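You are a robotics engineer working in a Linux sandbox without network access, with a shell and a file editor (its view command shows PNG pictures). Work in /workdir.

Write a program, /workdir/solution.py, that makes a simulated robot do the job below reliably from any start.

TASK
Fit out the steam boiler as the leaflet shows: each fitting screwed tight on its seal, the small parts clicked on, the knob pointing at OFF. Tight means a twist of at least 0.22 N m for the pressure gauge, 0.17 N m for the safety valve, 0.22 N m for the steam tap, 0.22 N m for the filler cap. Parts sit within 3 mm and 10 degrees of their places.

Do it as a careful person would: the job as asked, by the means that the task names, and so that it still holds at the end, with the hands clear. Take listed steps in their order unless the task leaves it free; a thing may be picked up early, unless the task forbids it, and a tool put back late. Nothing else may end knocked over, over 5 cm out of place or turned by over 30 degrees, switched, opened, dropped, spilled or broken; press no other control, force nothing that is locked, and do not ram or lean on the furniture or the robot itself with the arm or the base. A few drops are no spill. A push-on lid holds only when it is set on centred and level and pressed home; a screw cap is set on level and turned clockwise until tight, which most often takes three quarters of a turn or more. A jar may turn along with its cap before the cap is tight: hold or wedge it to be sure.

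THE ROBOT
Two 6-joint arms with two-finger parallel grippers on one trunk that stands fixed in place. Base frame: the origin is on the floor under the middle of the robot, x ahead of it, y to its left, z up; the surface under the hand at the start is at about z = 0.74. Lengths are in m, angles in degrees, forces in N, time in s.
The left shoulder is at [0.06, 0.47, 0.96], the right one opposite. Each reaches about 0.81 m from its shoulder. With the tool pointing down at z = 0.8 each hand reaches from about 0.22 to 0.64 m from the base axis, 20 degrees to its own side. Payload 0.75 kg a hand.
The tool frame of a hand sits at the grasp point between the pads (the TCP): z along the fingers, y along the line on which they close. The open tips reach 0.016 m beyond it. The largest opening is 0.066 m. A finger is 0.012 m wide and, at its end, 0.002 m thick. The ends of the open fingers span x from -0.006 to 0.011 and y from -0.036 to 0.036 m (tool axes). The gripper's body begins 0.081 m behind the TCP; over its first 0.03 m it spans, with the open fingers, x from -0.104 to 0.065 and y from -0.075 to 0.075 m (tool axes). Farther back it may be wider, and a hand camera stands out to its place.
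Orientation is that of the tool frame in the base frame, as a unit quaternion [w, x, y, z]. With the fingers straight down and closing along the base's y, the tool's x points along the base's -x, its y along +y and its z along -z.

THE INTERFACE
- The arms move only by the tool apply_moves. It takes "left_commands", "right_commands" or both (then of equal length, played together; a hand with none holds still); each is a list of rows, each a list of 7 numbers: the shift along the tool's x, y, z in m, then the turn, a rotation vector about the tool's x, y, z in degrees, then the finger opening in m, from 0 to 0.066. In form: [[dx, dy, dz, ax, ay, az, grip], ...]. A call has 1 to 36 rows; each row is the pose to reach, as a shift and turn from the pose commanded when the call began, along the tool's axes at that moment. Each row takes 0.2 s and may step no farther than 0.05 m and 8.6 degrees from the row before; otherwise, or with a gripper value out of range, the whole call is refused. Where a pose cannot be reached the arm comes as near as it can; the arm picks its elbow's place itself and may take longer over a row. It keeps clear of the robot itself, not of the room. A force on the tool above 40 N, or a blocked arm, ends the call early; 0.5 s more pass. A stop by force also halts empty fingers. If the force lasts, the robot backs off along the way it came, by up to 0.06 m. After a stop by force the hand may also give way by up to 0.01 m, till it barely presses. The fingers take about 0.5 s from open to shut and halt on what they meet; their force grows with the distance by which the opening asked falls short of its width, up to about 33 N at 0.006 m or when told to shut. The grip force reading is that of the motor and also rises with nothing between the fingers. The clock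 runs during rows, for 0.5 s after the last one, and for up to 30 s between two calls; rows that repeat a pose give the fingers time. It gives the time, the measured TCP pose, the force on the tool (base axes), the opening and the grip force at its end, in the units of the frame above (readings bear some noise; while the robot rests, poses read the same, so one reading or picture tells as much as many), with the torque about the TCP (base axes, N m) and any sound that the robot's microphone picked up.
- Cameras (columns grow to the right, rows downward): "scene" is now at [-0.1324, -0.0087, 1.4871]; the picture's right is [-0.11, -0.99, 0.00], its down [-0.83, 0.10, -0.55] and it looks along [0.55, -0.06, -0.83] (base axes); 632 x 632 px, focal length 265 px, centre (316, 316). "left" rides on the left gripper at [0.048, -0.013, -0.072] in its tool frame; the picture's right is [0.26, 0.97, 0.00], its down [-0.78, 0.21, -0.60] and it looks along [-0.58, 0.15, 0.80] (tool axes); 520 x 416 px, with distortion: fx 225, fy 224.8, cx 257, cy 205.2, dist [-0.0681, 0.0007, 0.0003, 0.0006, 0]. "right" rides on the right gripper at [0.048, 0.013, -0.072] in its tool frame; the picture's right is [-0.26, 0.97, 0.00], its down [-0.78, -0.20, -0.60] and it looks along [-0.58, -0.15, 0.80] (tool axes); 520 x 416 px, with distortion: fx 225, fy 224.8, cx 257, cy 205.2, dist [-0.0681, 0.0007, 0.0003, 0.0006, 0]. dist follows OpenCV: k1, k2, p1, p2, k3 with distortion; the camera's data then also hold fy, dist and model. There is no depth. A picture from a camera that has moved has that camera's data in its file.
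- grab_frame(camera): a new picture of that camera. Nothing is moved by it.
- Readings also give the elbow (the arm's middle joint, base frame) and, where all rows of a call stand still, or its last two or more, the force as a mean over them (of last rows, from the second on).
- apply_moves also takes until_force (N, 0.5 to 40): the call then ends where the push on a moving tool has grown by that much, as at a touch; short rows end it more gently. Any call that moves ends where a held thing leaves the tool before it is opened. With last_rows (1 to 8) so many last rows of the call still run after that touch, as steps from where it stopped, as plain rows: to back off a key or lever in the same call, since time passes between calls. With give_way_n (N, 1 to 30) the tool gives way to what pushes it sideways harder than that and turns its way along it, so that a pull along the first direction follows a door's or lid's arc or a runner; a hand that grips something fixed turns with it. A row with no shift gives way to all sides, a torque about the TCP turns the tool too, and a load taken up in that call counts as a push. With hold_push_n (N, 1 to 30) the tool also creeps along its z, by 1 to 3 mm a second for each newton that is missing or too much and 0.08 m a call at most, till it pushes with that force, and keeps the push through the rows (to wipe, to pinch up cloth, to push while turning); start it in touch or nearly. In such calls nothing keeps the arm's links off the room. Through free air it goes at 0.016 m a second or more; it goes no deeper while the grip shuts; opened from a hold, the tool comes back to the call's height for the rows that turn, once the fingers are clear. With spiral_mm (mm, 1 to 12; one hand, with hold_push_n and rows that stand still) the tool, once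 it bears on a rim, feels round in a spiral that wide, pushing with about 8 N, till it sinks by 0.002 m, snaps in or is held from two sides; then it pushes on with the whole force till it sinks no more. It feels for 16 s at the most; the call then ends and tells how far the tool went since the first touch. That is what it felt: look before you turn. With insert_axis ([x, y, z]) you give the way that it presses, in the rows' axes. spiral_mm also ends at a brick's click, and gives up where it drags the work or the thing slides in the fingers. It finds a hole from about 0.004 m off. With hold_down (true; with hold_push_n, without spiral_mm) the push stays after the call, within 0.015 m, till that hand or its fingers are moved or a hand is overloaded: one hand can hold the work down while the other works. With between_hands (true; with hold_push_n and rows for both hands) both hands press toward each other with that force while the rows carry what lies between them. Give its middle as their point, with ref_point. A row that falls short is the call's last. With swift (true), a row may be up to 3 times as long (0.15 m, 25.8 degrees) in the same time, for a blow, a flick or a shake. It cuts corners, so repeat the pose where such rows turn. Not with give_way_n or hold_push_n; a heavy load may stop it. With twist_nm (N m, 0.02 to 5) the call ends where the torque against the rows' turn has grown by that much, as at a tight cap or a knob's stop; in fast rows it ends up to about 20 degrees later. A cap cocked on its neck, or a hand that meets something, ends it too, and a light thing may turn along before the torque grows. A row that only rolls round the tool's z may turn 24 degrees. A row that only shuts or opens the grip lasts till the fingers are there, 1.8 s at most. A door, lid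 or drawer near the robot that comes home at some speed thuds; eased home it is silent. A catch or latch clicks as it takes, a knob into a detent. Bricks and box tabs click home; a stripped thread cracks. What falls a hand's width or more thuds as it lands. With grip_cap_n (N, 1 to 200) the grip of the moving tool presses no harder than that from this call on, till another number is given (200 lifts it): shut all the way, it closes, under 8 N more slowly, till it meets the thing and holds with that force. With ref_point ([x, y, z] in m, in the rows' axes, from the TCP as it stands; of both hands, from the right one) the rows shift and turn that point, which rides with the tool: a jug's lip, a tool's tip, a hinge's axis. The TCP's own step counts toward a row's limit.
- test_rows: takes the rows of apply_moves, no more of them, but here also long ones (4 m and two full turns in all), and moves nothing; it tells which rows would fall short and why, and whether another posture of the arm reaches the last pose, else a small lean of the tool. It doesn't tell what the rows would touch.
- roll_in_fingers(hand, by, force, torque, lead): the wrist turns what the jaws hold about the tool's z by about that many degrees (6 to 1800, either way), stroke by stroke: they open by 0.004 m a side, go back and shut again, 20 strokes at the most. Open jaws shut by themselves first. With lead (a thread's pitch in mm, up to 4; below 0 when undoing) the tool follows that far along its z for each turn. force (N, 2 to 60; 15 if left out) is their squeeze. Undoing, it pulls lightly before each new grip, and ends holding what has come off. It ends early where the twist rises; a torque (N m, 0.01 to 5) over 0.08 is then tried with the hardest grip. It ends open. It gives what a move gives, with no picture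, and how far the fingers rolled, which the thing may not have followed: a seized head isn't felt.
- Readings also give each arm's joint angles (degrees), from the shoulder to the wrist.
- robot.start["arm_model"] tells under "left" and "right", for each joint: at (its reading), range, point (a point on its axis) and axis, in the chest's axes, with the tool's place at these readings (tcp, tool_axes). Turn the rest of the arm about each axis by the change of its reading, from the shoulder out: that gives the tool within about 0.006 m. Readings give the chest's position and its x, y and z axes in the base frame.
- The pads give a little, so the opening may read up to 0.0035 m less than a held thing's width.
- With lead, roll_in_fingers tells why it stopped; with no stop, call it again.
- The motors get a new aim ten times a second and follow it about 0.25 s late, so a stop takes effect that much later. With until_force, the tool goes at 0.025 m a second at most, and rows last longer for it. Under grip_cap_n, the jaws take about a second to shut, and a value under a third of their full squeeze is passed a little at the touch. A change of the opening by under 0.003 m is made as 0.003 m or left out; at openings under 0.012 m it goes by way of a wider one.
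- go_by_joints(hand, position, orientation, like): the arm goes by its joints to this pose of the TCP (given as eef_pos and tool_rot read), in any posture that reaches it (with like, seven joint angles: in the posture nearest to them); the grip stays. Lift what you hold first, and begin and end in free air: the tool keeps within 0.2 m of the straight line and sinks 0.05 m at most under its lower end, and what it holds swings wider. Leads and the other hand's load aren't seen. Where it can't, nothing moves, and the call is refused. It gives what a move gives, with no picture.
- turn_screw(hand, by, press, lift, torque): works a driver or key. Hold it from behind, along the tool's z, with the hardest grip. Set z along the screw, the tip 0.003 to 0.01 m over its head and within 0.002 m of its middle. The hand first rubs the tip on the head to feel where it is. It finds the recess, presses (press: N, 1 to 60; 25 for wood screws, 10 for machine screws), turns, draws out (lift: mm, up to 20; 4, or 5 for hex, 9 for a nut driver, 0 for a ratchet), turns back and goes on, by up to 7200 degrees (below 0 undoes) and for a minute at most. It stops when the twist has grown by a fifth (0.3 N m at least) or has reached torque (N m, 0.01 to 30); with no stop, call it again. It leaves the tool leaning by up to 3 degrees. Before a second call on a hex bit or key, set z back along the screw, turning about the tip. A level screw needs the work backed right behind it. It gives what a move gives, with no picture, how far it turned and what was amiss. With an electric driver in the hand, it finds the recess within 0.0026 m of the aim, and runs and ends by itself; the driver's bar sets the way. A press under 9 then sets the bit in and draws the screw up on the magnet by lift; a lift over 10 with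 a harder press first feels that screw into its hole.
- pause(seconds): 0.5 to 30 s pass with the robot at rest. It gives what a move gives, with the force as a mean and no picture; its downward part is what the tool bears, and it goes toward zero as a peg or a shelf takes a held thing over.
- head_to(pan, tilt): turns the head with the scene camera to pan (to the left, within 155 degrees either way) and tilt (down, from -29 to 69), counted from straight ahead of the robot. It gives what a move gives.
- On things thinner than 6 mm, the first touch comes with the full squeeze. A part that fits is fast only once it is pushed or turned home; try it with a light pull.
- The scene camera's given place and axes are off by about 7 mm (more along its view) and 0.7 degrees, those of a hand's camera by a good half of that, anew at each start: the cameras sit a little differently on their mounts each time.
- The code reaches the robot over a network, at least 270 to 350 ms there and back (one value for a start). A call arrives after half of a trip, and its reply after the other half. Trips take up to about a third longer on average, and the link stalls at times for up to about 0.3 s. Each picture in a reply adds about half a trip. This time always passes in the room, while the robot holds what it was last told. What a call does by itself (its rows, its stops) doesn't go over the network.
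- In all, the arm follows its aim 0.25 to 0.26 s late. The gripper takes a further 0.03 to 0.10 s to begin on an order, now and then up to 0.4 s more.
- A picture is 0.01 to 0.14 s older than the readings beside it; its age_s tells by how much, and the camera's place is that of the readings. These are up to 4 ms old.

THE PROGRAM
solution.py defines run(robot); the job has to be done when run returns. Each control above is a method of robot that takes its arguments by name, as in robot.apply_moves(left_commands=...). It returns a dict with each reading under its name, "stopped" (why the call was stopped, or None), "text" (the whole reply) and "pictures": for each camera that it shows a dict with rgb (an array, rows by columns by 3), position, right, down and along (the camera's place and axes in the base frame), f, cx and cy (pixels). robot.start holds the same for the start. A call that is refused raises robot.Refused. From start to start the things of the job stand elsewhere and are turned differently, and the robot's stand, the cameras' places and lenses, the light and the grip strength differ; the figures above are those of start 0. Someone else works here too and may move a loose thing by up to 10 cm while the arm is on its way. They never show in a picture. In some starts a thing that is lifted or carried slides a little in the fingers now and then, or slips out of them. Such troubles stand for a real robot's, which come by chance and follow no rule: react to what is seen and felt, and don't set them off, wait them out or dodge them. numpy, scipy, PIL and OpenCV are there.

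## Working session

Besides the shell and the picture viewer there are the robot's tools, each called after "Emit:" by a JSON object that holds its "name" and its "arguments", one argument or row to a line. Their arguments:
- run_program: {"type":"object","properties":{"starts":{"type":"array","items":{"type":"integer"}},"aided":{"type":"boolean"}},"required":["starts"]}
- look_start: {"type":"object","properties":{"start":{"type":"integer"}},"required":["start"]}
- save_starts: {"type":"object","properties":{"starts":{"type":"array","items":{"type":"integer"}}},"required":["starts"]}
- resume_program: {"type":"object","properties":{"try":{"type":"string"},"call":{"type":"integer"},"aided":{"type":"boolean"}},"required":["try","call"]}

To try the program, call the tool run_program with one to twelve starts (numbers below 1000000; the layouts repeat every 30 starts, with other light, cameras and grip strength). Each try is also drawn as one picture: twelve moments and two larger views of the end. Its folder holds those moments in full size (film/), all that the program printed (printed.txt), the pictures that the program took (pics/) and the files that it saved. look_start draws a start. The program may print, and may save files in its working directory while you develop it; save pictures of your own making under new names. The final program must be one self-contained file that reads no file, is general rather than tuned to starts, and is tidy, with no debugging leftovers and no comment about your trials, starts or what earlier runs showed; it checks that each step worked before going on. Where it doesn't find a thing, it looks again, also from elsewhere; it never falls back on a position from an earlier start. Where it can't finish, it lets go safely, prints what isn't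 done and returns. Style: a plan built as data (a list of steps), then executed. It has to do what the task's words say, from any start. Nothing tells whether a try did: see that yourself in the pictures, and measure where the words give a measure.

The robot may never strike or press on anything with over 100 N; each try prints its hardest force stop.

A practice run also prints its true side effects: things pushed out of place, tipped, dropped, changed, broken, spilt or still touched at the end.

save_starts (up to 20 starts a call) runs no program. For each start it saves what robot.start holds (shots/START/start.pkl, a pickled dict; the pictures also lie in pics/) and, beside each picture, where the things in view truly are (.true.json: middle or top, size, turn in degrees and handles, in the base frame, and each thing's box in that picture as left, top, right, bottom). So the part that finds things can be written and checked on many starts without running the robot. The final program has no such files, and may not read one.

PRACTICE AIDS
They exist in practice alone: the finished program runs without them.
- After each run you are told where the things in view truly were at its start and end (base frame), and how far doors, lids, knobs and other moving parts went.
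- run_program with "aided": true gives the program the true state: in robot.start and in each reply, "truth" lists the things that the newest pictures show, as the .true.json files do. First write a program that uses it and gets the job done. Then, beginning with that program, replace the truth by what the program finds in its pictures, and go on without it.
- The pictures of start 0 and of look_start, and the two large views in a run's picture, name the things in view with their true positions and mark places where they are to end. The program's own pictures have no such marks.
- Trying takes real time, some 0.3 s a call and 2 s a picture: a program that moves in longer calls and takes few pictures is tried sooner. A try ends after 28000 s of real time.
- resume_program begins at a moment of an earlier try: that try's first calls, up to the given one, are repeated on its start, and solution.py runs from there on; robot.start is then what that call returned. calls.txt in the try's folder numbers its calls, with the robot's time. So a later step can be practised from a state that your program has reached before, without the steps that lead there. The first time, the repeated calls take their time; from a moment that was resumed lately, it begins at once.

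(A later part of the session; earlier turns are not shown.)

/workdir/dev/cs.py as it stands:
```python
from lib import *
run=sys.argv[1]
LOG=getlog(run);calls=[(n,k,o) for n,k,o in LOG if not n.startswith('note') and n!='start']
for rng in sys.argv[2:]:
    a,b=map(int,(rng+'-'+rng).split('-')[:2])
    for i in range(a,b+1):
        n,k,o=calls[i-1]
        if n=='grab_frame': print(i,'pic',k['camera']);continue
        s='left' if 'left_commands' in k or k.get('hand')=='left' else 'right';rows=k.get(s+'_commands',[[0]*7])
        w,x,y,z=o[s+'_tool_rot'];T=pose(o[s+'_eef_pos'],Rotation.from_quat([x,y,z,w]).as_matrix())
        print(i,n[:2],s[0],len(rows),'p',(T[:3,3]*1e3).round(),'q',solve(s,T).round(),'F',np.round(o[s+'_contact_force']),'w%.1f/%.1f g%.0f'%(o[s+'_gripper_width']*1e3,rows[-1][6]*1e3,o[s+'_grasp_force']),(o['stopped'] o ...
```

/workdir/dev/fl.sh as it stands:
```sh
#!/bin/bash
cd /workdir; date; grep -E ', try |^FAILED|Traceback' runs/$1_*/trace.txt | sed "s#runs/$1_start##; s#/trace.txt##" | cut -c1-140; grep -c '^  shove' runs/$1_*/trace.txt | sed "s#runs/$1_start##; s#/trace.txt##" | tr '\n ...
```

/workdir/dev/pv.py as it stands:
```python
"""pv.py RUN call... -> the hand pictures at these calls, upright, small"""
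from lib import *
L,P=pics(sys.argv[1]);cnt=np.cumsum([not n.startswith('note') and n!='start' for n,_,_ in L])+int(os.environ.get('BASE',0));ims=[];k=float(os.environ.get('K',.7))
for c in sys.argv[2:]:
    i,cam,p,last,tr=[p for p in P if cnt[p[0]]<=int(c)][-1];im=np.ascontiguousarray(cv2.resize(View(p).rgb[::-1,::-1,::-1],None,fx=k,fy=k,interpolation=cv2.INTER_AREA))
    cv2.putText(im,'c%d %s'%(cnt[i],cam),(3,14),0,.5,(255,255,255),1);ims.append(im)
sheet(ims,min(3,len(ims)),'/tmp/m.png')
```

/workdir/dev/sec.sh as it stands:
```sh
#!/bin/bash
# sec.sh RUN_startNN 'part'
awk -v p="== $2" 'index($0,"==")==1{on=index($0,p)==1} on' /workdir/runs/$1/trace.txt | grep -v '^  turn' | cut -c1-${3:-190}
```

Emit:
{"name": "run_program", "arguments": {
  "starts": [200,201,202,203,204,205,206,207],
  "aided": true
}}

```text
start 200: the program ran to its end; ended at 2900 s after 1544 calls; force stops 2, the hardest at 40 N; side effects: none; picture: runs/100_start200/film.png
truly, at the start (base frame, m): blue seal middle [0.433, 0.369, 0.764], turned -66.0 degrees; red seal middle [0.461, 0.305, 0.764], turned -66.0 degrees; green seal middle [0.501, 0.4, 0.764], turned -66.0 degrees; black seal middle [0.53, 0.336, 0.764], turned -66.0 degrees; strainer middle [0.557, 0.496, 0.759], turned 102.0 degrees; pressure gauge middle [0.533, -0.154, 0.76], turned -176.0 degrees; safety valve middle [0.299, -0.205, 0.752], turned -145.0 degrees; steam tap middle [0.575, -0.262, 0.766], turned -23.0 degrees; filler cap middle [0.42, -0.405, 0.763], turned -31.0 degrees; red handwheel middle [0.634, -0.385, 0.748], turned -118.0 degrees; red lamp lens middle [0.326, 0.292, 0.748], turned -115.0 degrees; green lamp lens middle [0.34, 0.14, 0.748], turned 82.0 degrees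; heat knob middle [0.358, 0.02, 0.75], turned 57.0 degrees; blue outlet stopper middle [0.634, -0.124, 0.75], turned -76.0 degrees; stopper stand middle [0.355, -0.155, 0.75], turned -90.0 degrees; seal board middle [0.483, 0.353, 0.754], turned -66.0 degrees
truly, at the end (base frame, m): blue seal middle [0.544, 0.155, 0.847], turned 48.0 degrees; red seal middle [0.545, 0.055, 0.847], turned 53.0 degrees; green seal middle [0.546, -0.045, 0.847], turned -17.0 degrees; black seal middle [0.453, 0.156, 0.847], turned -58.0 degrees; pressure gauge middle [0.545, 0.155, 0.871], turned 52.0 degrees; safety valve middle [0.545, 0.055, 0.882], turned -143.0 degrees; steam tap middle [0.545, -0.039, 0.877], turned 91.0 degrees; filler cap middle [0.453, 0.155, 0.872], turned 3.0 degrees; red handwheel middle [0.545, -0.045, 0.904], turned -120.0 degrees; red lamp lens middle [0.479, 0.085, 0.849], turned 91.0 degrees; green lamp lens middle [0.433, 0.085, 0.849], turned 98.0 degrees; heat knob middle [0.45, 0.02, 0.85], turned -89.0 degrees; blue outlet stopper middle [0.453, -0.05, 0.862], turned -81.0 degrees; seal board middle [0.477, 0.335, 0.754], turned -73.0 degrees; stopper stand middle [0.355, -0.155, 0.75], turned -90.0 degrees; fitting board middle [0.546, -0.258, 0.75], turned -88.0 degrees
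END t2900 cpu 148 c1544 ready blue stopper +0; red seal +1

start 201: the program ran to its end; ended at 2798 s after 1527 calls; force stops 0; side effects: none; picture: runs/100_start201/film.png
truly, at the start (base frame, m): blue seal middle [0.457, 0.431, 0.764], turned -97.0 degrees; red seal middle [0.448, 0.362, 0.764], turned -97.0 degrees; green seal middle [0.531, 0.422, 0.764], turned -97.0 degrees; black seal middle [0.523, 0.353, 0.764], turned -97.0 degrees; strainer middle [0.512, 0.529, 0.759], turned 44.0 degrees; pressure gauge middle [0.352, -0.381, 0.762], turned -148.0 degrees; safety valve middle [0.709, -0.259, 0.752], turned 62.0 degrees; steam tap middle [0.573, -0.145, 0.751], turned 117.0 degrees; filler cap middle [0.389, -0.25, 0.763], turned 132.0 degrees; red handwheel middle [0.307, -0.252, 0.748], turned -28.0 degrees; red lamp lens middle [0.32, 0.36, 0.748], turned 150.0 degrees; green lamp lens middle [0.361, 0.251, 0.748], turned 47.0 degrees; heat knob middle [0.523, -0.415, 0.75], turned 115.0 degrees; blue outlet stopper middle [0.337, 0.06, 0.75], turned -167.0 degrees; stopper stand middle [0.355, -0.155, 0.75], turned -90.0 degrees; fitting board middle [0.589, -0.251, 0.75], turned -75.0 degrees
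truly, at the end (base frame, m): blue seal middle [0.545, 0.155, 0.847], turned 32.0 degrees; red seal middle [0.546, 0.055, 0.847], turned 41.0 degrees; green seal middle [0.546, -0.045, 0.847], turned 53.0 degrees; black seal middle [0.454, 0.155, 0.847], turned -166.0 degrees; pressure gauge middle [0.545, 0.155, 0.871], turned 83.0 degrees; safety valve middle [0.545, 0.055, 0.882], turned -145.0 degrees; steam tap middle [0.546, -0.039, 0.877], turned 84.0 degrees; filler cap middle [0.453, 0.155, 0.872], turned 138.0 degrees; red handwheel middle [0.545, -0.045, 0.904], turned -137.0 degrees; red lamp lens middle [0.479, 0.085, 0.849], turned -60.0 degrees; green lamp lens middle [0.433, 0.085, 0.849], turned 61.0 degrees; heat knob middle [0.45, 0.02, 0.85], turned -91.0 degrees; blue outlet stopper middle [0.453, -0.05, 0.862], turned 94.0 degrees; seal board middle [0.497, 0.401, 0.754], turned -95.0 degrees; stopper stand middle [0.355, -0.155, 0.75], turned -90.0 degrees
END t2798 cpu 136 c1527 ready safety valve +0

start 202: the program ran to its end; ended at 2830 s after 1517 calls; force stops 0; side effects: none; picture: runs/100_start202/film.png
truly, at the start (base frame, m): blue seal middle [0.499, 0.396, 0.764], turned -100.0 degrees; red seal middle [0.487, 0.327, 0.764], turned -100.0 degrees; green seal middle [0.573, 0.383, 0.764], turned -100.0 degrees; black seal middle [0.561, 0.314, 0.764], turned -100.0 degrees; strainer middle [0.339, 0.332, 0.759], turned -166.0 degrees; pressure gauge middle [0.57, -0.146, 0.762], turned -124.0 degrees; safety valve middle [0.433, -0.437, 0.753], turned -19.0 degrees; steam tap middle [0.448, -0.384, 0.752], turned -180.0 degrees; filler cap middle [0.439, -0.31, 0.773], turned -85.0 degrees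; red handwheel middle [0.53, -0.435, 0.748], turned -164.0 degrees; red lamp lens middle [0.317, 0.186, 0.748], turned 24.0 degrees; green lamp lens middle [0.3, 0.136, 0.748], turned 85.0 degrees; heat knob middle [0.287, -0.12, 0.75], turned -3.0 degrees; blue outlet stopper middle [0.396, -0.227, 0.75], turned -26.0 degrees; stopper stand middle [0.305, -0.205, 0.75], turned -90.0 degrees; fitting board middle [0.519, -0.288, 0.75], turned -92.0 degrees
truly, at the end (base frame, m): blue seal middle [0.496, 0.106, 0.847], turned 77.0 degrees; red seal middle [0.495, 0.006, 0.847], turned 46.0 degrees; black seal middle [0.404, 0.104, 0.847], turned -119.0 degrees; pressure gauge middle [0.495, 0.105, 0.871], turned -83.0 degrees; safety valve middle [0.495, 0.005, 0.882], turned -156.0 degrees; steam tap middle [0.498, -0.089, 0.877], turned 65.0 degrees; filler cap middle [0.403, 0.105, 0.872], turned -72.0 degrees; red handwheel middle [0.495, -0.095, 0.904], turned 150.0 degrees; red lamp lens middle [0.429, 0.035, 0.849], turned -36.0 degrees; green lamp lens middle [0.383, 0.035, 0.849], turned -16.0 degrees; heat knob middle [0.4, -0.03, 0.85], turned -89.0 degrees; blue outlet stopper middle [0.403, -0.1, 0.862], turned 126.0 degrees; stopper stand middle [0.305, -0.205, 0.75], turned -90.0 degrees; seal board middle [0.54, 0.369, 0.754], turned -96.0 degrees; fitting board middle [0.519, -0.288, 0.75], turned -92.0 degrees
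END t2829 cpu 134 c1517 ready pressure gauge +0; green seal +1; filler cap +1

start 203: the program ran to its end; ended at 4036 s after 2143 calls; force stops 6, the hardest at 40 N; side effects: none; picture: runs/100_start203/film.png
truly, at the start (base frame, m): red seal middle [0.523, 0.296, 0.764], turned -76.0 degrees; green seal middle [0.578, 0.382, 0.764], turned -76.0 degrees; black seal middle [0.595, 0.314, 0.764], turned -76.0 degrees; strainer middle [0.388, 0.13, 0.759], turned 174.0 degrees; pressure gauge middle [0.392, -0.002, 0.762], turned -112.0 degrees; safety valve middle [0.445, -0.355, 0.753], turned -78.0 degrees; steam tap middle [0.679, -0.391, 0.756], turned -178.0 degrees; filler cap middle [0.412, -0.114, 0.763], turned 31.0 degrees; red handwheel middle [0.491, -0.185, 0.748], turned -103.0 degrees; green lamp lens middle [0.606, 0.198, 0.748], turned 128.0 degrees; heat knob middle [0.365, -0.331, 0.75], turned -26.0 degrees; stopper stand middle [0.405, -0.205, 0.75], turned -90.0 degrees; seal board middle [0.553, 0.34, 0.754], turned -76.0 degrees
truly, at the end (base frame, m): red seal middle [0.594, 0.005, 0.847], turned -74.0 degrees; black seal middle [0.503, 0.105, 0.847], turned -108.0 degrees; pressure gauge middle [0.595, 0.105, 0.871], turned -108.0 degrees; safety valve middle [0.595, 0.005, 0.882], turned -113.0 degrees; steam tap middle [0.592, -0.1, 0.877], turned -116.0 degrees; filler cap middle [0.503, 0.105, 0.872], turned 66.0 degrees; red handwheel middle [0.595, -0.095, 0.904], turned 180.0 degrees; green lamp lens middle [0.483, 0.035, 0.849], turned 151.0 degrees; heat knob middle [0.5, -0.03, 0.85], turned -90.0 degrees; blue outlet stopper middle [0.503, -0.1, 0.862], turned -108.0 degrees; stopper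 stand middle [0.405, -0.205, 0.75], turned -90.0 degrees; seal board middle [0.555, 0.352, 0.754], turned -73.0 degrees; fitting board middle [0.589, -0.327, 0.75], turned -96.0 degrees
END t4036 cpu 259 c2143 ready red lens +3; ready blue stopper +0; green seal +2; green lens +1; red lens FAILED

start 204: the program ran to its end; ended at 3294 s after 1781 calls; force stops 15, the hardest at 40 N; side effects: none; picture: runs/100_start204/film.png
truly, at the start (base frame, m): blue seal middle [0.496, 0.432, 0.764], turned -93.0 degrees; red seal middle [0.492, 0.362, 0.764], turned -93.0 degrees; green seal middle [0.571, 0.427, 0.764], turned -93.0 degrees; black seal middle [0.567, 0.357, 0.764], turned -93.0 degrees; strainer middle [0.353, 0.262, 0.759], turned -157.0 degrees; pressure gauge middle [0.607, -0.066, 0.762], turned 93.0 degrees; safety valve middle [0.436, -0.13, 0.761], turned 93.0 degrees; filler cap middle [0.587, -0.277, 0.763], turned -72.0 degrees; red handwheel middle [0.273, 0.012, 0.748], turned 14.0 degrees; red lamp lens middle [0.283, 0.333, 0.748], turned 48.0 degrees; green lamp lens middle [0.361, 0.314, 0.748], turned 51.0 degrees; heat knob middle [0.517, -0.372, 0.75], turned -112.0 degrees; blue outlet stopper middle [0.286, -0.293, 0.75], turned 72.0 degrees; stopper stand middle [0.305, -0.155, 0.75], turned -90.0 degrees; fitting board middle [0.452, -0.23, 0.75], turned -87.0 degrees; seal board middle [0.534, 0.394, 0.754], turned -93.0 degrees
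truly, at the end (base frame, m): blue seal middle [0.494, 0.155, 0.847], turned 18.0 degrees; red seal middle [0.495, 0.054, 0.847], turned 93.0 degrees; green seal middle [0.494, -0.045, 0.847], turned -6.0 degrees; black seal middle [0.403, 0.154, 0.847], turned -52.0 degrees; pressure gauge middle [0.495, 0.155, 0.871], turned 122.0 degrees; safety valve middle [0.495, 0.055, 0.882], turned 98.0 degrees; steam tap middle [0.5, -0.042, 0.877], turned 32.0 degrees; filler cap middle [0.403, 0.155, 0.872], turned 35.0 degrees; red handwheel middle [0.495, -0.045, 0.904], turned -74.0 degrees; red lamp lens middle [0.429, 0.085, 0.849], turned -178.0 degrees; green lamp lens middle [0.383, 0.085, 0.849], turned 54.0 degrees; heat knob middle [0.4, 0.02, 0.85], turned -88.0 degrees; blue outlet stopper middle [0.403, -0.05, 0.862], turned 157.0 degrees; fitting board middle [0.452, -0.23, 0.75], turned -87.0 degrees; seal board middle [0.541, 0.407, 0.754], turned -90.0 degrees; stopper stand middle [0.305, -0.155, 0.75], turned -90.0 degrees
END t3294 cpu 195 c1781 ready steam tap +0; ready pressure gauge +0; black seal +2

start 205: the program ran to its end; ended at 5058 s after 2666 calls; force stops 5, the hardest at 65 N; side effects: none; picture: runs/100_start205/film.png
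truly, at the start (base frame, m): red seal middle [0.557, 0.218, 0.764], turned -77.0 degrees; green seal middle [0.614, 0.303, 0.764], turned -77.0 degrees; black seal middle [0.63, 0.235, 0.764], turned -77.0 degrees; strainer middle [0.38, 0.329, 0.759], turned -54.0 degrees; pressure gauge middle [0.477, -0.297, 0.762], turned 134.0 degrees; safety valve middle [0.387, -0.165, 0.753], turned 113.0 degrees; steam tap middle [0.725, -0.405, 0.751], turned 148.0 degrees; filler cap middle [0.43, -0.472, 0.763], turned 177.0 degrees; red handwheel middle [0.383, -0.08, 0.748], turned -36.0 degrees; red lamp lens middle [0.601, 0.135, 0.748], turned 92.0 degrees; green lamp lens middle [0.41, 0.005, 0.748], turned 69.0 degrees; heat knob middle [0.387, -0.347, 0.75], turned 129.0 degrees; stopper stand middle [0.405, -0.255, 0.75], turned -90.0 degrees; seal board middle [0.588, 0.261, 0.754], turned -77.0 degrees
truly, at the end (base frame, m): black seal middle [0.503, 0.055, 0.847], turned 179.0 degrees; pressure gauge middle [0.477, -0.298, 0.762], turned 134.0 degrees; safety valve middle [0.598, -0.033, 0.888], turned -15.0 degrees; steam tap middle [0.596, -0.139, 0.877], turned 76.0 degrees; filler cap middle [0.503, 0.055, 0.872], turned -24.0 degrees; red handwheel middle [0.383, -0.08, 0.748], turned -36.0 degrees; red lamp lens middle [0.601, 0.135, 0.748], turned 92.0 degrees; green lamp lens middle [0.41, 0.005, 0.748], turned 69.0 degrees; heat knob middle [0.387, -0.347, 0.75], turned 129.0 degrees; blue outlet stopper middle [0.443, -0.223, 0.75], turned 93.0 degrees; stopper stand middle [0.405, -0.255, 0.75], turned -90.0 degrees; fitting board middle [0.6, -0.355, 0.75], turned -90.0 degrees
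END t5058 cpu 268 c2666 ready blue stopper +2; ready filler cap +0; green seal +1; safety valve FAILED

start 206: the program ran to its end; ended at 5133 s after 2407 calls; force stops 38, the hardest at 47 N; side effects: none; picture: runs/100_start206/film.png
truly, at the start (base frame, m): blue seal middle [0.518, 0.389, 0.764], turned -92.0 degrees; red seal middle [0.516, 0.319, 0.764], turned -92.0 degrees; green seal middle [0.593, 0.387, 0.764], turned -92.0 degrees; black seal middle [0.591, 0.317, 0.764], turned -92.0 degrees; strainer middle [0.32, 0.124, 0.759], turned 115.0 degrees; pressure gauge middle [0.561, -0.451, 0.762], turned 22.0 degrees; safety valve middle [0.328, -0.324, 0.753], turned 61.0 degrees; filler cap middle [0.55, -0.234, 0.773], turned -114.0 degrees; red handwheel middle [0.35, -0.123, 0.748], turned -180.0 degrees; red lamp lens middle [0.376, 0.164, 0.748], turned 53.0 degrees; green lamp lens middle [0.398, 0.215, 0.748], turned -141.0 degrees; heat knob middle [0.397, -0.319, 0.75], turned -113.0 degrees; blue outlet stopper middle [0.345, -0.258, 0.75], turned -93.0 degrees; stopper stand middle [0.355, -0.205, 0.75], turned -90.0 degrees
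truly, at the end (base frame, m): blue seal middle [0.546, 0.105, 0.847], turned 95.0 degrees; red seal middle [0.545, 0.005, 0.847], turned -83.0 degrees; green seal middle [0.546, -0.095, 0.847], turned 8.0 degrees; pressure gauge middle [0.545, 0.105, 0.871], turned 168.0 degrees; safety valve middle [0.545, 0.005, 0.882], turned -29.0 degrees; steam tap middle [0.668, -0.019, 0.751], turned 19.0 degrees; filler cap middle [0.453, 0.105, 0.872], turned -105.0 degrees; red handwheel middle [0.35, -0.123, 0.748], turned -180.0 degrees; red lamp lens middle [0.376, 0.164, 0.748], turned 53.0 degrees; green lamp lens middle [0.398, 0.215, 0.748], turned -141.0 degrees; heat knob middle [0.397, -0.319, 0.75], turned -113.0 degrees; blue outlet stopper middle [0.345, -0.258, 0.75], turned -93.0 degrees; stopper stand middle [0.355, -0.205, 0.75], turned -90.0 degrees; seal board middle [0.559, 0.365, 0.754], turned -87.0 degrees
END t5133 cpu 824 c2407 ready steam tap FAILED; ready steam tap FAILED; black seal +2; steam tap FAILED; pressure gauge +2

start 207: the program ran to its end; ended at 2762 s after 1467 calls; force stops 0; side effects: none; picture: runs/100_start207/film.png
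truly, at the start (base frame, m): red seal middle [0.515, 0.268, 0.764], turned -111.0 degrees; green seal middle [0.61, 0.306, 0.764], turned -111.0 degrees; black seal middle [0.585, 0.241, 0.764], turned -111.0 degrees; strainer middle [0.442, 0.144, 0.759], turned -9.0 degrees; pressure gauge middle [0.754, -0.36, 0.762], turned 151.0 degrees; safety valve middle [0.363, -0.476, 0.753], turned -131.0 degrees; steam tap middle [0.52, -0.229, 0.751], turned 125.0 degrees; filler cap middle [0.657, -0.203, 0.763], turned 80.0 degrees; red handwheel middle [0.348, -0.187, 0.748], turned 130.0 degrees; red lamp lens middle [0.316, 0.132, 0.748], turned 142.0 degrees; green lamp lens middle [0.357, 0.224, 0.748], turned 171.0 degrees; heat knob middle [0.35, -0.4, 0.75], turned -60.0 degrees; blue outlet stopper middle [0.324, -0.333, 0.75], turned -71.0 degrees; stopper stand middle [0.355, -0.255, 0.75], turned -90.0 degrees; seal board middle [0.565, 0.286, 0.754], turned -111.0 degrees; fitting board middle [0.55, -0.355, 0.75], turned -90.0 degrees
truly, at the end (base frame, m): blue seal middle [0.545, 0.054, 0.847], turned 165.0 degrees; red seal middle [0.544, -0.044, 0.847], turned -106.0 degrees; green seal middle [0.546, -0.144, 0.847], turned -111.0 degrees; black seal middle [0.453, 0.055, 0.847], turned 128.0 degrees; pressure gauge middle [0.545, 0.055, 0.871], turned -127.0 degrees; safety valve middle [0.545, -0.045, 0.882], turned -100.0 degrees; steam tap middle [0.55, -0.141, 0.877], turned 35.0 degrees; filler cap middle [0.453, 0.055, 0.872], turned 94.0 degrees; red handwheel middle [0.545, -0.145, 0.904], turned -151.0 degrees; red lamp lens middle [0.479, -0.015, 0.849], turned 137.0 degrees; green lamp lens middle [0.433, -0.015, 0.849], turned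 -89.0 degrees; heat knob middle [0.45, -0.08, 0.85], turned -90.0 degrees; blue outlet stopper middle [0.453, -0.15, 0.862], turned 115.0 degrees; stopper stand middle [0.355, -0.247, 0.75], turned -86.0 degrees; fitting board middle [0.55, -0.355, 0.75], turned -90.0 degrees; seal board middle [0.551, 0.266, 0.754], turned -115.0 degrees
END t2762 cpu 119 c1467 steam tap +1
```

```bash
/workdir/dev/fl.sh 100
```

```text
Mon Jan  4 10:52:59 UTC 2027
200:red seal, try 1: the red seal sits badly in the hand
202:green seal, try 1: the left arm was stopped: stopped in row 2 (left hand): the held thing left the tool; the commanded pose is now the m
202:filler cap, try 1: the filler cap does not go on
203:red lens, try 1: the left arm was stopped: out of reach
203:red lens, try 2: the left arm was stopped: stopped in row 7 (left hand): the force on the tool passed its limit at 40 N (the readings ar
203:red lens, try 3: the left arm was stopped: stopped in row 6 (left hand): the force on the tool passed its limit at 40 N (the readings ar
203:green seal, try 1: the green seal is not where it was
203:green seal, try 2: the left arm was stopped: stopped in row 9 (left hand): the held thing left the tool; the commanded pose is now the m
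203:green lens, try 1: the green lens is not where it was
203:red lens, try 1: the red lens is not on its site
203:red lens, try 2: the fingers missed the red lens
203:red lens, try 3: the red lens is not where it was
203:red lens, try 4: no free way for the left arm
203:red lens, try 5: the red lens is not on its site
203:red lens, try 6: the fingers missed the red lens
203:red lens, try 7: the fingers missed the red lens
203:red lens, try 8: the red lens is not where it was
203:red lens, try 9: the red lens is not where it was
203:red lens, try 10: the red lens is not where it was
203:FAILED red lens
204:black seal, try 1: the black seal is not seen on its site
204:black seal, try 2: the black seal is not seen on its site
205:blue stopper, try 1: no free way for the right arm
205:blue stopper, try 2: no free way for the right arm
205:green seal, try 1: the fingers missed the green seal
205:safety valve, try 1: something is in the way of the right hand
205:safety valve, try 2: something is in the way of the right hand
205:safety valve, try 3: the right arm was stopped: stopped in row 3 (right hand): the held thing left the tool; the commanded pose is now t
205:safety valve, try 4: the right arm was stopped: stopped in row 5 (right hand): the held thing left the tool; the commanded pose is now t
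205:safety valve, try 5: the fingers missed the safety valve
205:safety valve, try 6: the fingers missed the safety valve
205:safety valve, try 7: the fingers missed the safety valve
205:safety valve, try 8: the fingers missed the safety valve
205:safety valve, try 9: the fingers missed the safety valve
205:safety valve, try 10: the fingers missed the safety valve
205:FAILED safety valve
206:steam tap, try 1: no free way for the left arm
206:steam tap, try 2: the right arm was stopped: stopped in row 4 (right hand): the force on the tool passed its limit at 40 N (the readings
206:steam tap, try 3: the right arm was stopped: stopped in row 14 (right hand): the held thing left the tool; the commanded pose is now the
206:steam tap, try 4: no hand can get at the steam tap
206:steam tap, try 5: no hand can get at the steam tap
206:steam tap, try 6: no hand can get at the steam tap
206:steam tap, try 7: the safety valve is not where it was
206:steam tap, try 8: no hand can get at the steam tap
206:steam tap, try 9: no hand can get at the steam tap
206:steam tap, try 10: no hand can get at the steam tap
206:FAILED ready steam tap
206:steam tap, try 1: no hand can get at the steam tap
206:steam tap, try 2: no hand can get at the steam tap
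206:steam tap, try 3: no hand can get at the steam tap
206:steam tap, try 4: no hand can get at the steam tap
206:steam tap, try 5: no hand can get at the steam tap
206:steam tap, try 6: no hand can get at the steam tap
206:steam tap, try 7: no hand can get at the steam tap
206:steam tap, try 8: no hand can get at the steam tap
206:steam tap, try 9: no hand can get at the steam tap
206:steam tap, try 10: no hand can get at the steam tap
206:FAILED ready steam tap
206:black seal, try 1: the fingers missed the black seal
206:black seal, try 2: the black seal is not seen on its site
206:steam tap, try 1: no hand can get at the steam tap
206:steam tap, try 2: no hand can get at the steam tap
206:steam tap, try 3: no hand can get at the steam tap
206:steam tap, try 4: no hand can get at the steam tap
206:steam tap, try 5: no hand can get at the steam tap
206:steam tap, try 6: no hand can get at the steam tap
206:steam tap, try 7: no hand can get at the steam tap
206:steam tap, try 8: no hand can get at the steam tap
206:steam tap, try 9: no hand can get at the steam tap
206:steam tap, try 10: no hand can get at the steam tap
206:FAILED steam tap
206:pressure gauge, try 1: the pressure gauge is not where it was
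206:pressure gauge, try 2: the pressure gauge does not go on
207:steam tap, try 1: the right arm was stopped: stopped in row 9 (right hand): the held thing left the tool; the commanded pose is now the 
200:2 201:0 202:0 203:11 204:4 205:3 206:7 207:0 
```

```bash
cd /workdir; dev/sec.sh 100_start203 'red lens' 150; dev/sec.sh 100_start203 'ready red lens' 150 | grep -v 'creep\|aim lost' | tail -12; dev/sec.sh 100_start205 'safety valve' 150 | head -50
```

```text
== red lens t3222 c1685
  push c1703 n6 left -6.2 click 0 l lean 30 [ 0.1 -0.6] [0.674, 0.139, 0.748] y9.0 t0
red lens, try 1: the red lens is not on its site
 take red lens c1715 left hold 0 lean 22 [0.674, 0.139, 0.748] y9.0 t0
red lens, try 2: the fingers missed the red lens
 take red lens c1735 right hold 0 lean 45 [0.674, 0.139, 0.748] y9.0 t0
red lens, try 3: the red lens is not where it was
  shove red lens c1772 t3403 [670. 142. 748.] tilt 0 [0.674, 0.139, 0.748] y9.0 t0 5.2 left tips way 30 h14
  sink c1786 n6 [ 5.2  4.2 29.  -4.2  2.1] w0.0 F17 [0.674, 0.139, 0.748] y9.0 t0 
   aim lost c1791 travel [ 3.4 -0.7  0.5  1.3 -1.8  0.2]
  shove red lens c1799 t3452 [671. 140. 748.] tilt 0 [0.674, 0.139, 0.748] y9.0 t0 4.9 left tips way 30 h14
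  sink c1820 n13 [ 3.7  1.2 21.1 -8.8  5.3] w0.0 F15 [0.674, 0.139, 0.748] y9.0 t0 
   aim lost c1827 travel [ 3.3 -0.5  0.   0.6 -2.3  1.3]
red lens, try 4: no free way for the left arm
!! 1830 stopped in row 7 (left hand): the force on the tool passed its limit at 40 N (the readings
  push c1860 n4 left -4.0 click 0 l lean 30 [0.1 1.6] [0.674, 0.139, 0.748] y9.0 t0
red lens, try 5: the red lens is not on its site
  shove red lens c1872 t3567 [521.  42. 848.] tilt 0 [0.674, 0.139, 0.748] y9.0 t0 1.7 left tips way -150 h114
  sink c1886 n9 [ 0.1 -0.5 -1.1 -0.8  0.1] w0.0 F10 [0.674, 0.139, 0.748] y9.0 t0 
   creep c1892 [ 3. -2.  4.] [-2, -2, -3, -3, -2, 4] F32
 take red lens c1909 left hold 0 lean 45 [0.674, 0.139, 0.748] y9.0 t0
red lens, try 6: the fingers missed the red lens
 take red lens c1928 right hold 0 lean 38 [0.674, 0.139, 0.748] y9.0 t0
red lens, try 7: the fingers missed the red lens
  shove red lens c1953 t3725 [519.  40. 853.] tilt 0 [0.674, 0.139, 0.748] y9.0 t0 1.4 left tips way -150 h116
  sink c1969 n11 [-0.8  0.9 -4.6  0.7  0.9] w0.0 F20 [0.674, 0.139, 0.748] y9.0 t0 
   creep c1975 [ 2. -0. -3.] [-4, -4, -3, -3, -2, -3] F3
 take red lens c1991 left hold 0 lean 38 [0.674, 0.139, 0.748] y9.0 t0
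red lens, try 8: the red lens is not where it was
 take red lens c2005 left hold 0 lean 52 [0.674, 0.139, 0.748] y9.0 t0
red lens, try 9: the red lens is not where it was
   aim lost c2011 travel [-0.   0.6  1.6  0.8 -0.4 -0.8]
 take red lens c2018 left hold 0 lean 22 [0.674, 0.139, 0.748] y9.0 t0
red lens, try 10: the red lens is not where it was
FAILED red lens
  shove red lens c56 t127 [669. 143. 748.] tilt 0 [0.674, 0.139, 0.748] y9.0 t0 5.3 left tips way 30 h14
!! 80 ['left hand out of reach, approached as far as the arm can: row 1 (row 1: joint 2 at its e
red lens, try 1: the left arm was stopped: out of reach
!! 83 stopped in row 6 (left hand): the force on the tool passed its limit at 40 N (the readings
!! 86 stopped in row 7 (left hand): the force on the tool passed its limit at 40 N (the readings
red lens, try 2: the left arm was stopped: stopped in row 7 (left hand): the force on the tool passed its limit at 40 N (the readings are from after t
  shove red lens c96 t224 [670. 140. 748.] tilt 0 [0.674, 0.139, 0.748] y9.0 t0 5.2 left tips way 30 h14
  sink c113 n6 [ 5.2  6.  32.8 -4.2  2.2] w0.0 F22 [0.674, 0.139, 0.748] y9.0 t0 
!! 120 stopped in row 6 (left hand): the force on the tool passed its limit at 40 N (the readings
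red lens, try 3: the left arm was stopped: stopped in row 6 (left hand): the force on the tool passed its limit at 40 N (the readings are from after t
ck ready_red_lens 131
== ready red lens t699 c367
== safety valve t1975 c944
 take safety valve c944 right hold 0 lean 44 [0.387, -0.165, 0.753] y113.0 t89
safety valve, try 1: something is in the way of the right hand
 take safety valve c963 right hold 0 lean 32 [0.387, -0.165, 0.753] y113.0 t89
  held c977 w24.0 g33 [0.67, 0.62] [ 1.2  0.  -0.9 -0.5  0.7 -0.9] [0.385, -0.164, 0.791] y28.0 t90
   sight c990 [ 0.4 -0.5 12.7  0.2  0. ] [0.8, 0.81] [0.595, -0.045, 0.898] y-116.0 t0
  sink c997 n5 [-0.4 -0.6  0.5  0.   0.9] w23.8 F26 [0.595, -0.045, 0.886] y-117.0 t0 
  seat c1000 [ 0.1 -0.1 13.4] tilt 0.2 head -178 [0.595, -0.045, 0.886] y-117.0 t0
  strokes c1000 right 75 lean 45 run_down
safety valve, try 2: something is in the way of the right hand
  strokes c1143 right 75 lean 45 run_down
  seat c1540 [ 0.1  0.2 12.3] tilt 0.2 head -178 [0.595, -0.045, 0.886] y1.0 t0
  strokes c1540 right 75 lean 45 run_down
!! 1683 stopped in row 9 (right hand): the force on the tool passed its limit at 40 N (the reading
!! 1805 stopped in row 11 (right hand): the force on the tool passed its limit at 64 N (the readin
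   aim lost c1808 travel [ 0.1  1.2  2.   0.8 -1.3 -1.1]
!! 1823 stopped in row 12 (right hand): the force on the tool passed its limit at 65 N (the readin
!! 1880 stopped in row 13 (right hand): the force on the tool passed its limit at 63 N (the readin
safety valve, try 3: the right arm was stopped: stopped in row 3 (right hand): the held thing left the tool; the commanded pose is now the measured on
  strokes c1929 right 75 lean 45 run_down
safety valve, try 4: the right arm was stopped: stopped in row 5 (right hand): the held thing left the tool; the commanded pose is now the measured on
  strokes c2051 right 75 lean 45 run_down
  seat c2074 [-0.1 -0.1 12.4] tilt 0.4 head 180 [0.595, -0.045, 0.886] y47.0 t0
  strokes c2074 right 75 lean 45 run_down
safety valve, try 5: the fingers missed the safety valve
  strokes c2387 right 75 lean 45 run_down
safety valve, try 6: the fingers missed the safety valve
  strokes c2406 right 75 lean 45 run_down
safety valve, try 7: the fingers missed the safety valve
  strokes c2425 right 75 lean 45 run_down
safety valve, try 8: the fingers missed the safety valve
  strokes c2443 right 75 lean 45 run_down
!! 2458 stopped in row 1 (right hand): the force on the tool passed its limit at 45 N (the reading
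safety valve, try 9: the fingers missed the safety valve
  strokes c2463 right 75 lean 45 run_down
safety valve, try 10: the fingers missed the safety valve
FAILED safety valve
```

```bash
cd /workdir; awk 'index($0,"==")==1{on=index($0,"== safety valve")==1} on' runs/100_start205/trace.txt | grep -E 'turn|strokes|try' | head -64 | sed 's/  turn //; s/False//; s/  */ /g' | cut -c1-40 | tr '\n' '|'; echo; cd dev; python cs.py 100_start205 1001-1050 | cut -c1-150; K=.6 python pv.py 100_start205 1000 1004 1012 1540 1545 2074
```

```text
safety valve, try 1: something is in the| strokes c1000 right 75 lean 45 run_down|34 0.886] y-103.0 t12|34 0.886] y-134.0 t12|34 0.886] y-136.0 t12|34 .886] y-165.0 t13|34 0.886] y171.0 t11|34 886] y166.0 t14|safety valve, try 2: something is in the| strokes c1143 right 75 lean 45 run_down|34 True 0.886] y167.0 t11|34 886] y166.0 t13|34 0.886] y137.0 t13|34 0.886] y106.0 t14|34 0.886] y78.0 t12|34 True 0.888] y48.0 t17|34 True 0.886] y48.0 t1|34 .886] y75.0 t12|34 0.886] y45.0 t12|34 0.886] y20.0 t11|34 0.886] y-5.0 t9|34 0.886] y15.0 t13|34 0.888] y16.0 t18|20 0.888] y16.0 t18|10 0.888] y22.0 t13|14 0.888] y23.0 t12|34 True 0.886] y4.0 t0|34 True 0.886] y6.0 t0|34 True 0.886] y2.0 t0| strokes c1540 right 75 lean 45 run_down|34 True 0.886] y14.0 t12|34 0.886] y-12.0 t11|34 True 0.886] y-17.0 t3|34 0.886] y-14.0 t12|34 0.886] y-44.0 t14|34 0.886] y-74.0 t12|22 0.886] y-76.0 t12|34 0.886] y-100.0 t11|34 True 0.886] y-98.0 t10|34 0.886] y-127.0 t0|34 True 0.886] y-105.0 t12|34 0.886] y-135.0 t13|30 0.886] y-136.0 t13|34 0.886] y-135.0 t12|34 0.886] y-166.0 t14|32 True 0.886] y165.0 t14|34 0.886] y178.0 t0|34 True 0.886] y141.0 t0|34 True 0.886] y167.0 t0|safety valve, try 3: the right arm was s| strokes c1929 right 75 lean 45 run_down|34 0.886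] y136.0 t14|34 0.886] y106.0 t12|34 0.888] y76.0 t19|34 True 0.886] y51.0 t0|34 True 0.886] y27.0 t0|34 True 0.886] y68.0 t0|safety valve, try 4: the right arm was s| strokes c2051 right 75 lean 45 run_down|34 True 0.886] y47.0 t0| strokes c2074 right 75 lean 45 run_down|32 True 0.886] y46.0 t0|32 True 0.886] y48.0 t0|32 True 0.886] y50.0 t0|
1001 ap r 6 p [590. -54. 946.] q [ 29.  51.  41.  36.  60. 121.] F [-27. -16.  -3.] w35.9/35.0 g0 
1002 pic right
1003 ap r 2 p [590. -53. 941.] q [ 29.  52.  40.  36.  60. 121.] F [-16. -10.   0.] w35.9/35.0 g0 
1004 ap r 2 p [592. -53. 934.] q [ 29.  53.  40.  36.  60. 121.] F [-27. -15.  -3.] w35.9/35.0 g0 
1005 ap r 2 p [592. -53. 933.] q [ 29.  53.  40.  36.  60. 121.] F [2. 1. 5.] w35.9/35.0 g0 
1006 ap r 2 p [591. -52. 926.] q [ 30.  53.  40.  36.  60. 121.] F [-5. -3.  3.] w35.9/35.0 g0 
1007 ap r 2 p [589. -54. 917.] q [ 29.  54.  40.  36.  60. 121.] F [-28. -15.  -2.] w35.9/35.0 g0 
1008 ap r 2 p [591. -54. 915.] q [ 29.  54.  40.  36.  60. 121.] F [-1. -1.  4.] w35.9/35.0 g0 
1009 ap r 2 p [591. -53. 916.] q [ 30.  54.  40.  36.  60. 121.] F [-1. -1.  4.] w35.9/35.0 g0 
1010 ap r 2 p [591. -53. 915.] q [ 30.  54.  40.  36.  60. 121.] F [-11.  -6.   2.] w35.9/35.0 g0 
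1011 ap r 2 p [591. -53. 915.] q [ 30.  54.  40.  36.  60. 121.] F [-3. -2.  4.] w35.9/35.0 g0 
1012 ap r 2 p [591. -53. 912.] q [ 30.  55.  40.  36.  60. 121.] F [-19. -10.   0.] w35.9/35.0 g0 
1013 pic right
1014 ap r 2 p [590. -54. 907.] q [ 30.  55.  40.  36.  60. 120.] F [-20. -12.   1.] w35.9/35.0 g0 
1015 ap r 2 p [592. -53. 907.] q [ 30.  55.  40.  36.  59. 120.] F [-4. -3.  4.] w35.9/35.0 g0 
1016 ap r 2 p [591. -53. 902.] q [ 29.  56.  40.  36.  60. 121.] F [-1. -1.  2.] w35.9/35.0 g0 
1017 ap r 2 p [591. -53. 903.] q [ 30.  56.  40.  36.  59. 121.] F [4. 2. 5.] w24.0/0.0 g33 
1018 ap r 36 p [582. -43. 911.] q [39. 42. 65. -1. 27. 91.] F [10.  9.  3.] w0.0/0.0 g26 in row 28 (right hand): the held thing left the tool; the com
1019 ap r 1 p [582. -44. 910.] q [39. 42. 65. -1. 28. 91.] F [-5. -6. -3.] w0.0/0.0 g26 
1020 ap r 2 p [581. -43. 910.] q [39. 42. 65. -1. 28. 91.] F [-0.  1. -0.] w33.0/33.0 g0 
1021 ap r 5 p [581. -44. 943.] q [39. 40. 62. -1. 33. 91.] F [ 0. -1. -9.] w33.0/33.0 g0 
1022 go r 1 p [581. -44. 944.] q [39. 40. 62. -1. 33. 91.] F [13. 11.  1.] w33.0/0.0 g0 
1023 ap r 12 p [589. -53. 945.] q [ 29.  51.  41.  36.  60. 121.] F [-28. -14.  -3.] w36.0/35.0 g0 
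1024 pic right
1025 ap r 2 p [591. -53. 940.] q [ 29.  52.  41.  36.  60. 121.] F [-5. -1.  3.] w36.0/35.0 g0 
1026 ap r 2 p [591. -53. 934.] q [ 29.  53.  40.  36.  60. 121.] F [-20.  -9.  -1.] w36.0/35.0 g0 
1027 ap r 2 p [591. -54. 928.] q [ 29.  53.  40.  36.  60. 121.] F [-28. -16.  -2.] w36.0/35.0 g0 
1028 ap r 2 p [592. -53. 927.] q [ 29.  53.  40.  36.  60. 121.] F [6. 3. 6.] w36.0/35.0 g0 
1029 ap r 2 p [591. -54. 916.] q [ 29.  54.  40.  36.  60. 121.] F [-27. -15.  -2.] w36.0/35.0 g0 
1030 ap r 2 p [591. -54. 917.] q [ 29.  54.  41.  36.  60. 121.] F [-4. -3.  4.] w36.0/35.0 g0 
1031 ap r 2 p [591. -53. 912.] q [ 29.  55.  40.  36.  60. 121.] F [-28. -15.  -2.] w36.0/35.0 g0 
1032 pic right
1033 ap r 2 p [591. -53. 911.] q [ 29.  55.  40.  37.  59. 121.] F [ 0. -0.  5.] w36.0/35.0 g0 
1034 ap r 2 p [591. -53. 906.] q [ 29.  55.  40.  36.  60. 121.] F [-22. -12.  -0.] w36.0/35.0 g0 
1035 ap r 2 p [591. -53. 905.] q [ 29.  55.  40.  37.  59. 121.] F [-16.  -8.   2.] w36.0/35.0 g0 
1036 ap r 2 p [591. -53. 900.] q [ 29.  56.  40.  37.  59. 121.] F [-27. -15.  -0.] w36.0/35.0 g0 
1037 ap r 2 p [591. -53. 900.] q [ 29.  56.  40.  36.  59. 121.] F [-8. -6.  2.] w23.8/0.0 g33 
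1038 ap r 36 p [581. -40. 910.] q [40. 42. 65. -0. 27. 98.] F [1. 1. 0.] w0.0/0.0 g26 in row 27 (right hand): the held thing left the tool; the comm
1039 ap r 1 p [581. -41. 910.] q [40. 42. 65. -1. 27. 98.] F [ 1.  0. -1.] w0.0/0.0 g26 
1040 ap r 2 p [581. -41. 909.] q [40. 43. 65. -1. 27. 98.] F [-10.  -8.  -2.] w33.0/33.0 g0 
1041 ap r 5 p [580. -42. 942.] q [40. 40. 62. -1. 33. 98.] F [-1. -0. -9.] w33.0/33.0 g0 
1042 go r 1 p [580. -41. 942.] q [40. 40. 62. -0. 33. 98.] F [ 0.  1. -2.] w33.0/0.0 g0 
1043 ap r 11 p [590. -54. 945.] q [ 30.  51.  41.  36.  60. 121.] F [-28. -15.  -3.] w36.0/35.0 g0 
1044 pic right
1045 ap r 2 p [591. -53. 940.] q [ 29.  52.  41.  36.  60. 121.] F [-28. -16.  -3.] w36.0/35.0 g0 
1046 ap r 2 p [591. -53. 937.] q [ 29.  52.  41.  36.  60. 121.] F [-10.  -4.   2.] w36.0/35.0 g0 
1047 ap r 2 p [591. -53. 931.] q [ 29.  53.  41.  36.  60. 121.] F [-6. -3.  3.] w36.0/35.0 g0 
1048 ap r 2 p [590. -54. 922.] q [ 29.  54.  40.  36.  60. 121.] F [-28. -15.  -2.] w36.0/35.0 g0 
1049 ap r 2 p [591. -54. 920.] q [ 29.  54.  40.  36.  60. 121.] F [2. 2. 4.] w36.0/35.0 g0 
1050 ap r 2 p [592. -54. 919.] q [ 29.  54.  40.  36.  60. 121.] F [-6. -3.  4.] w36.0/35.0 g0 
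```

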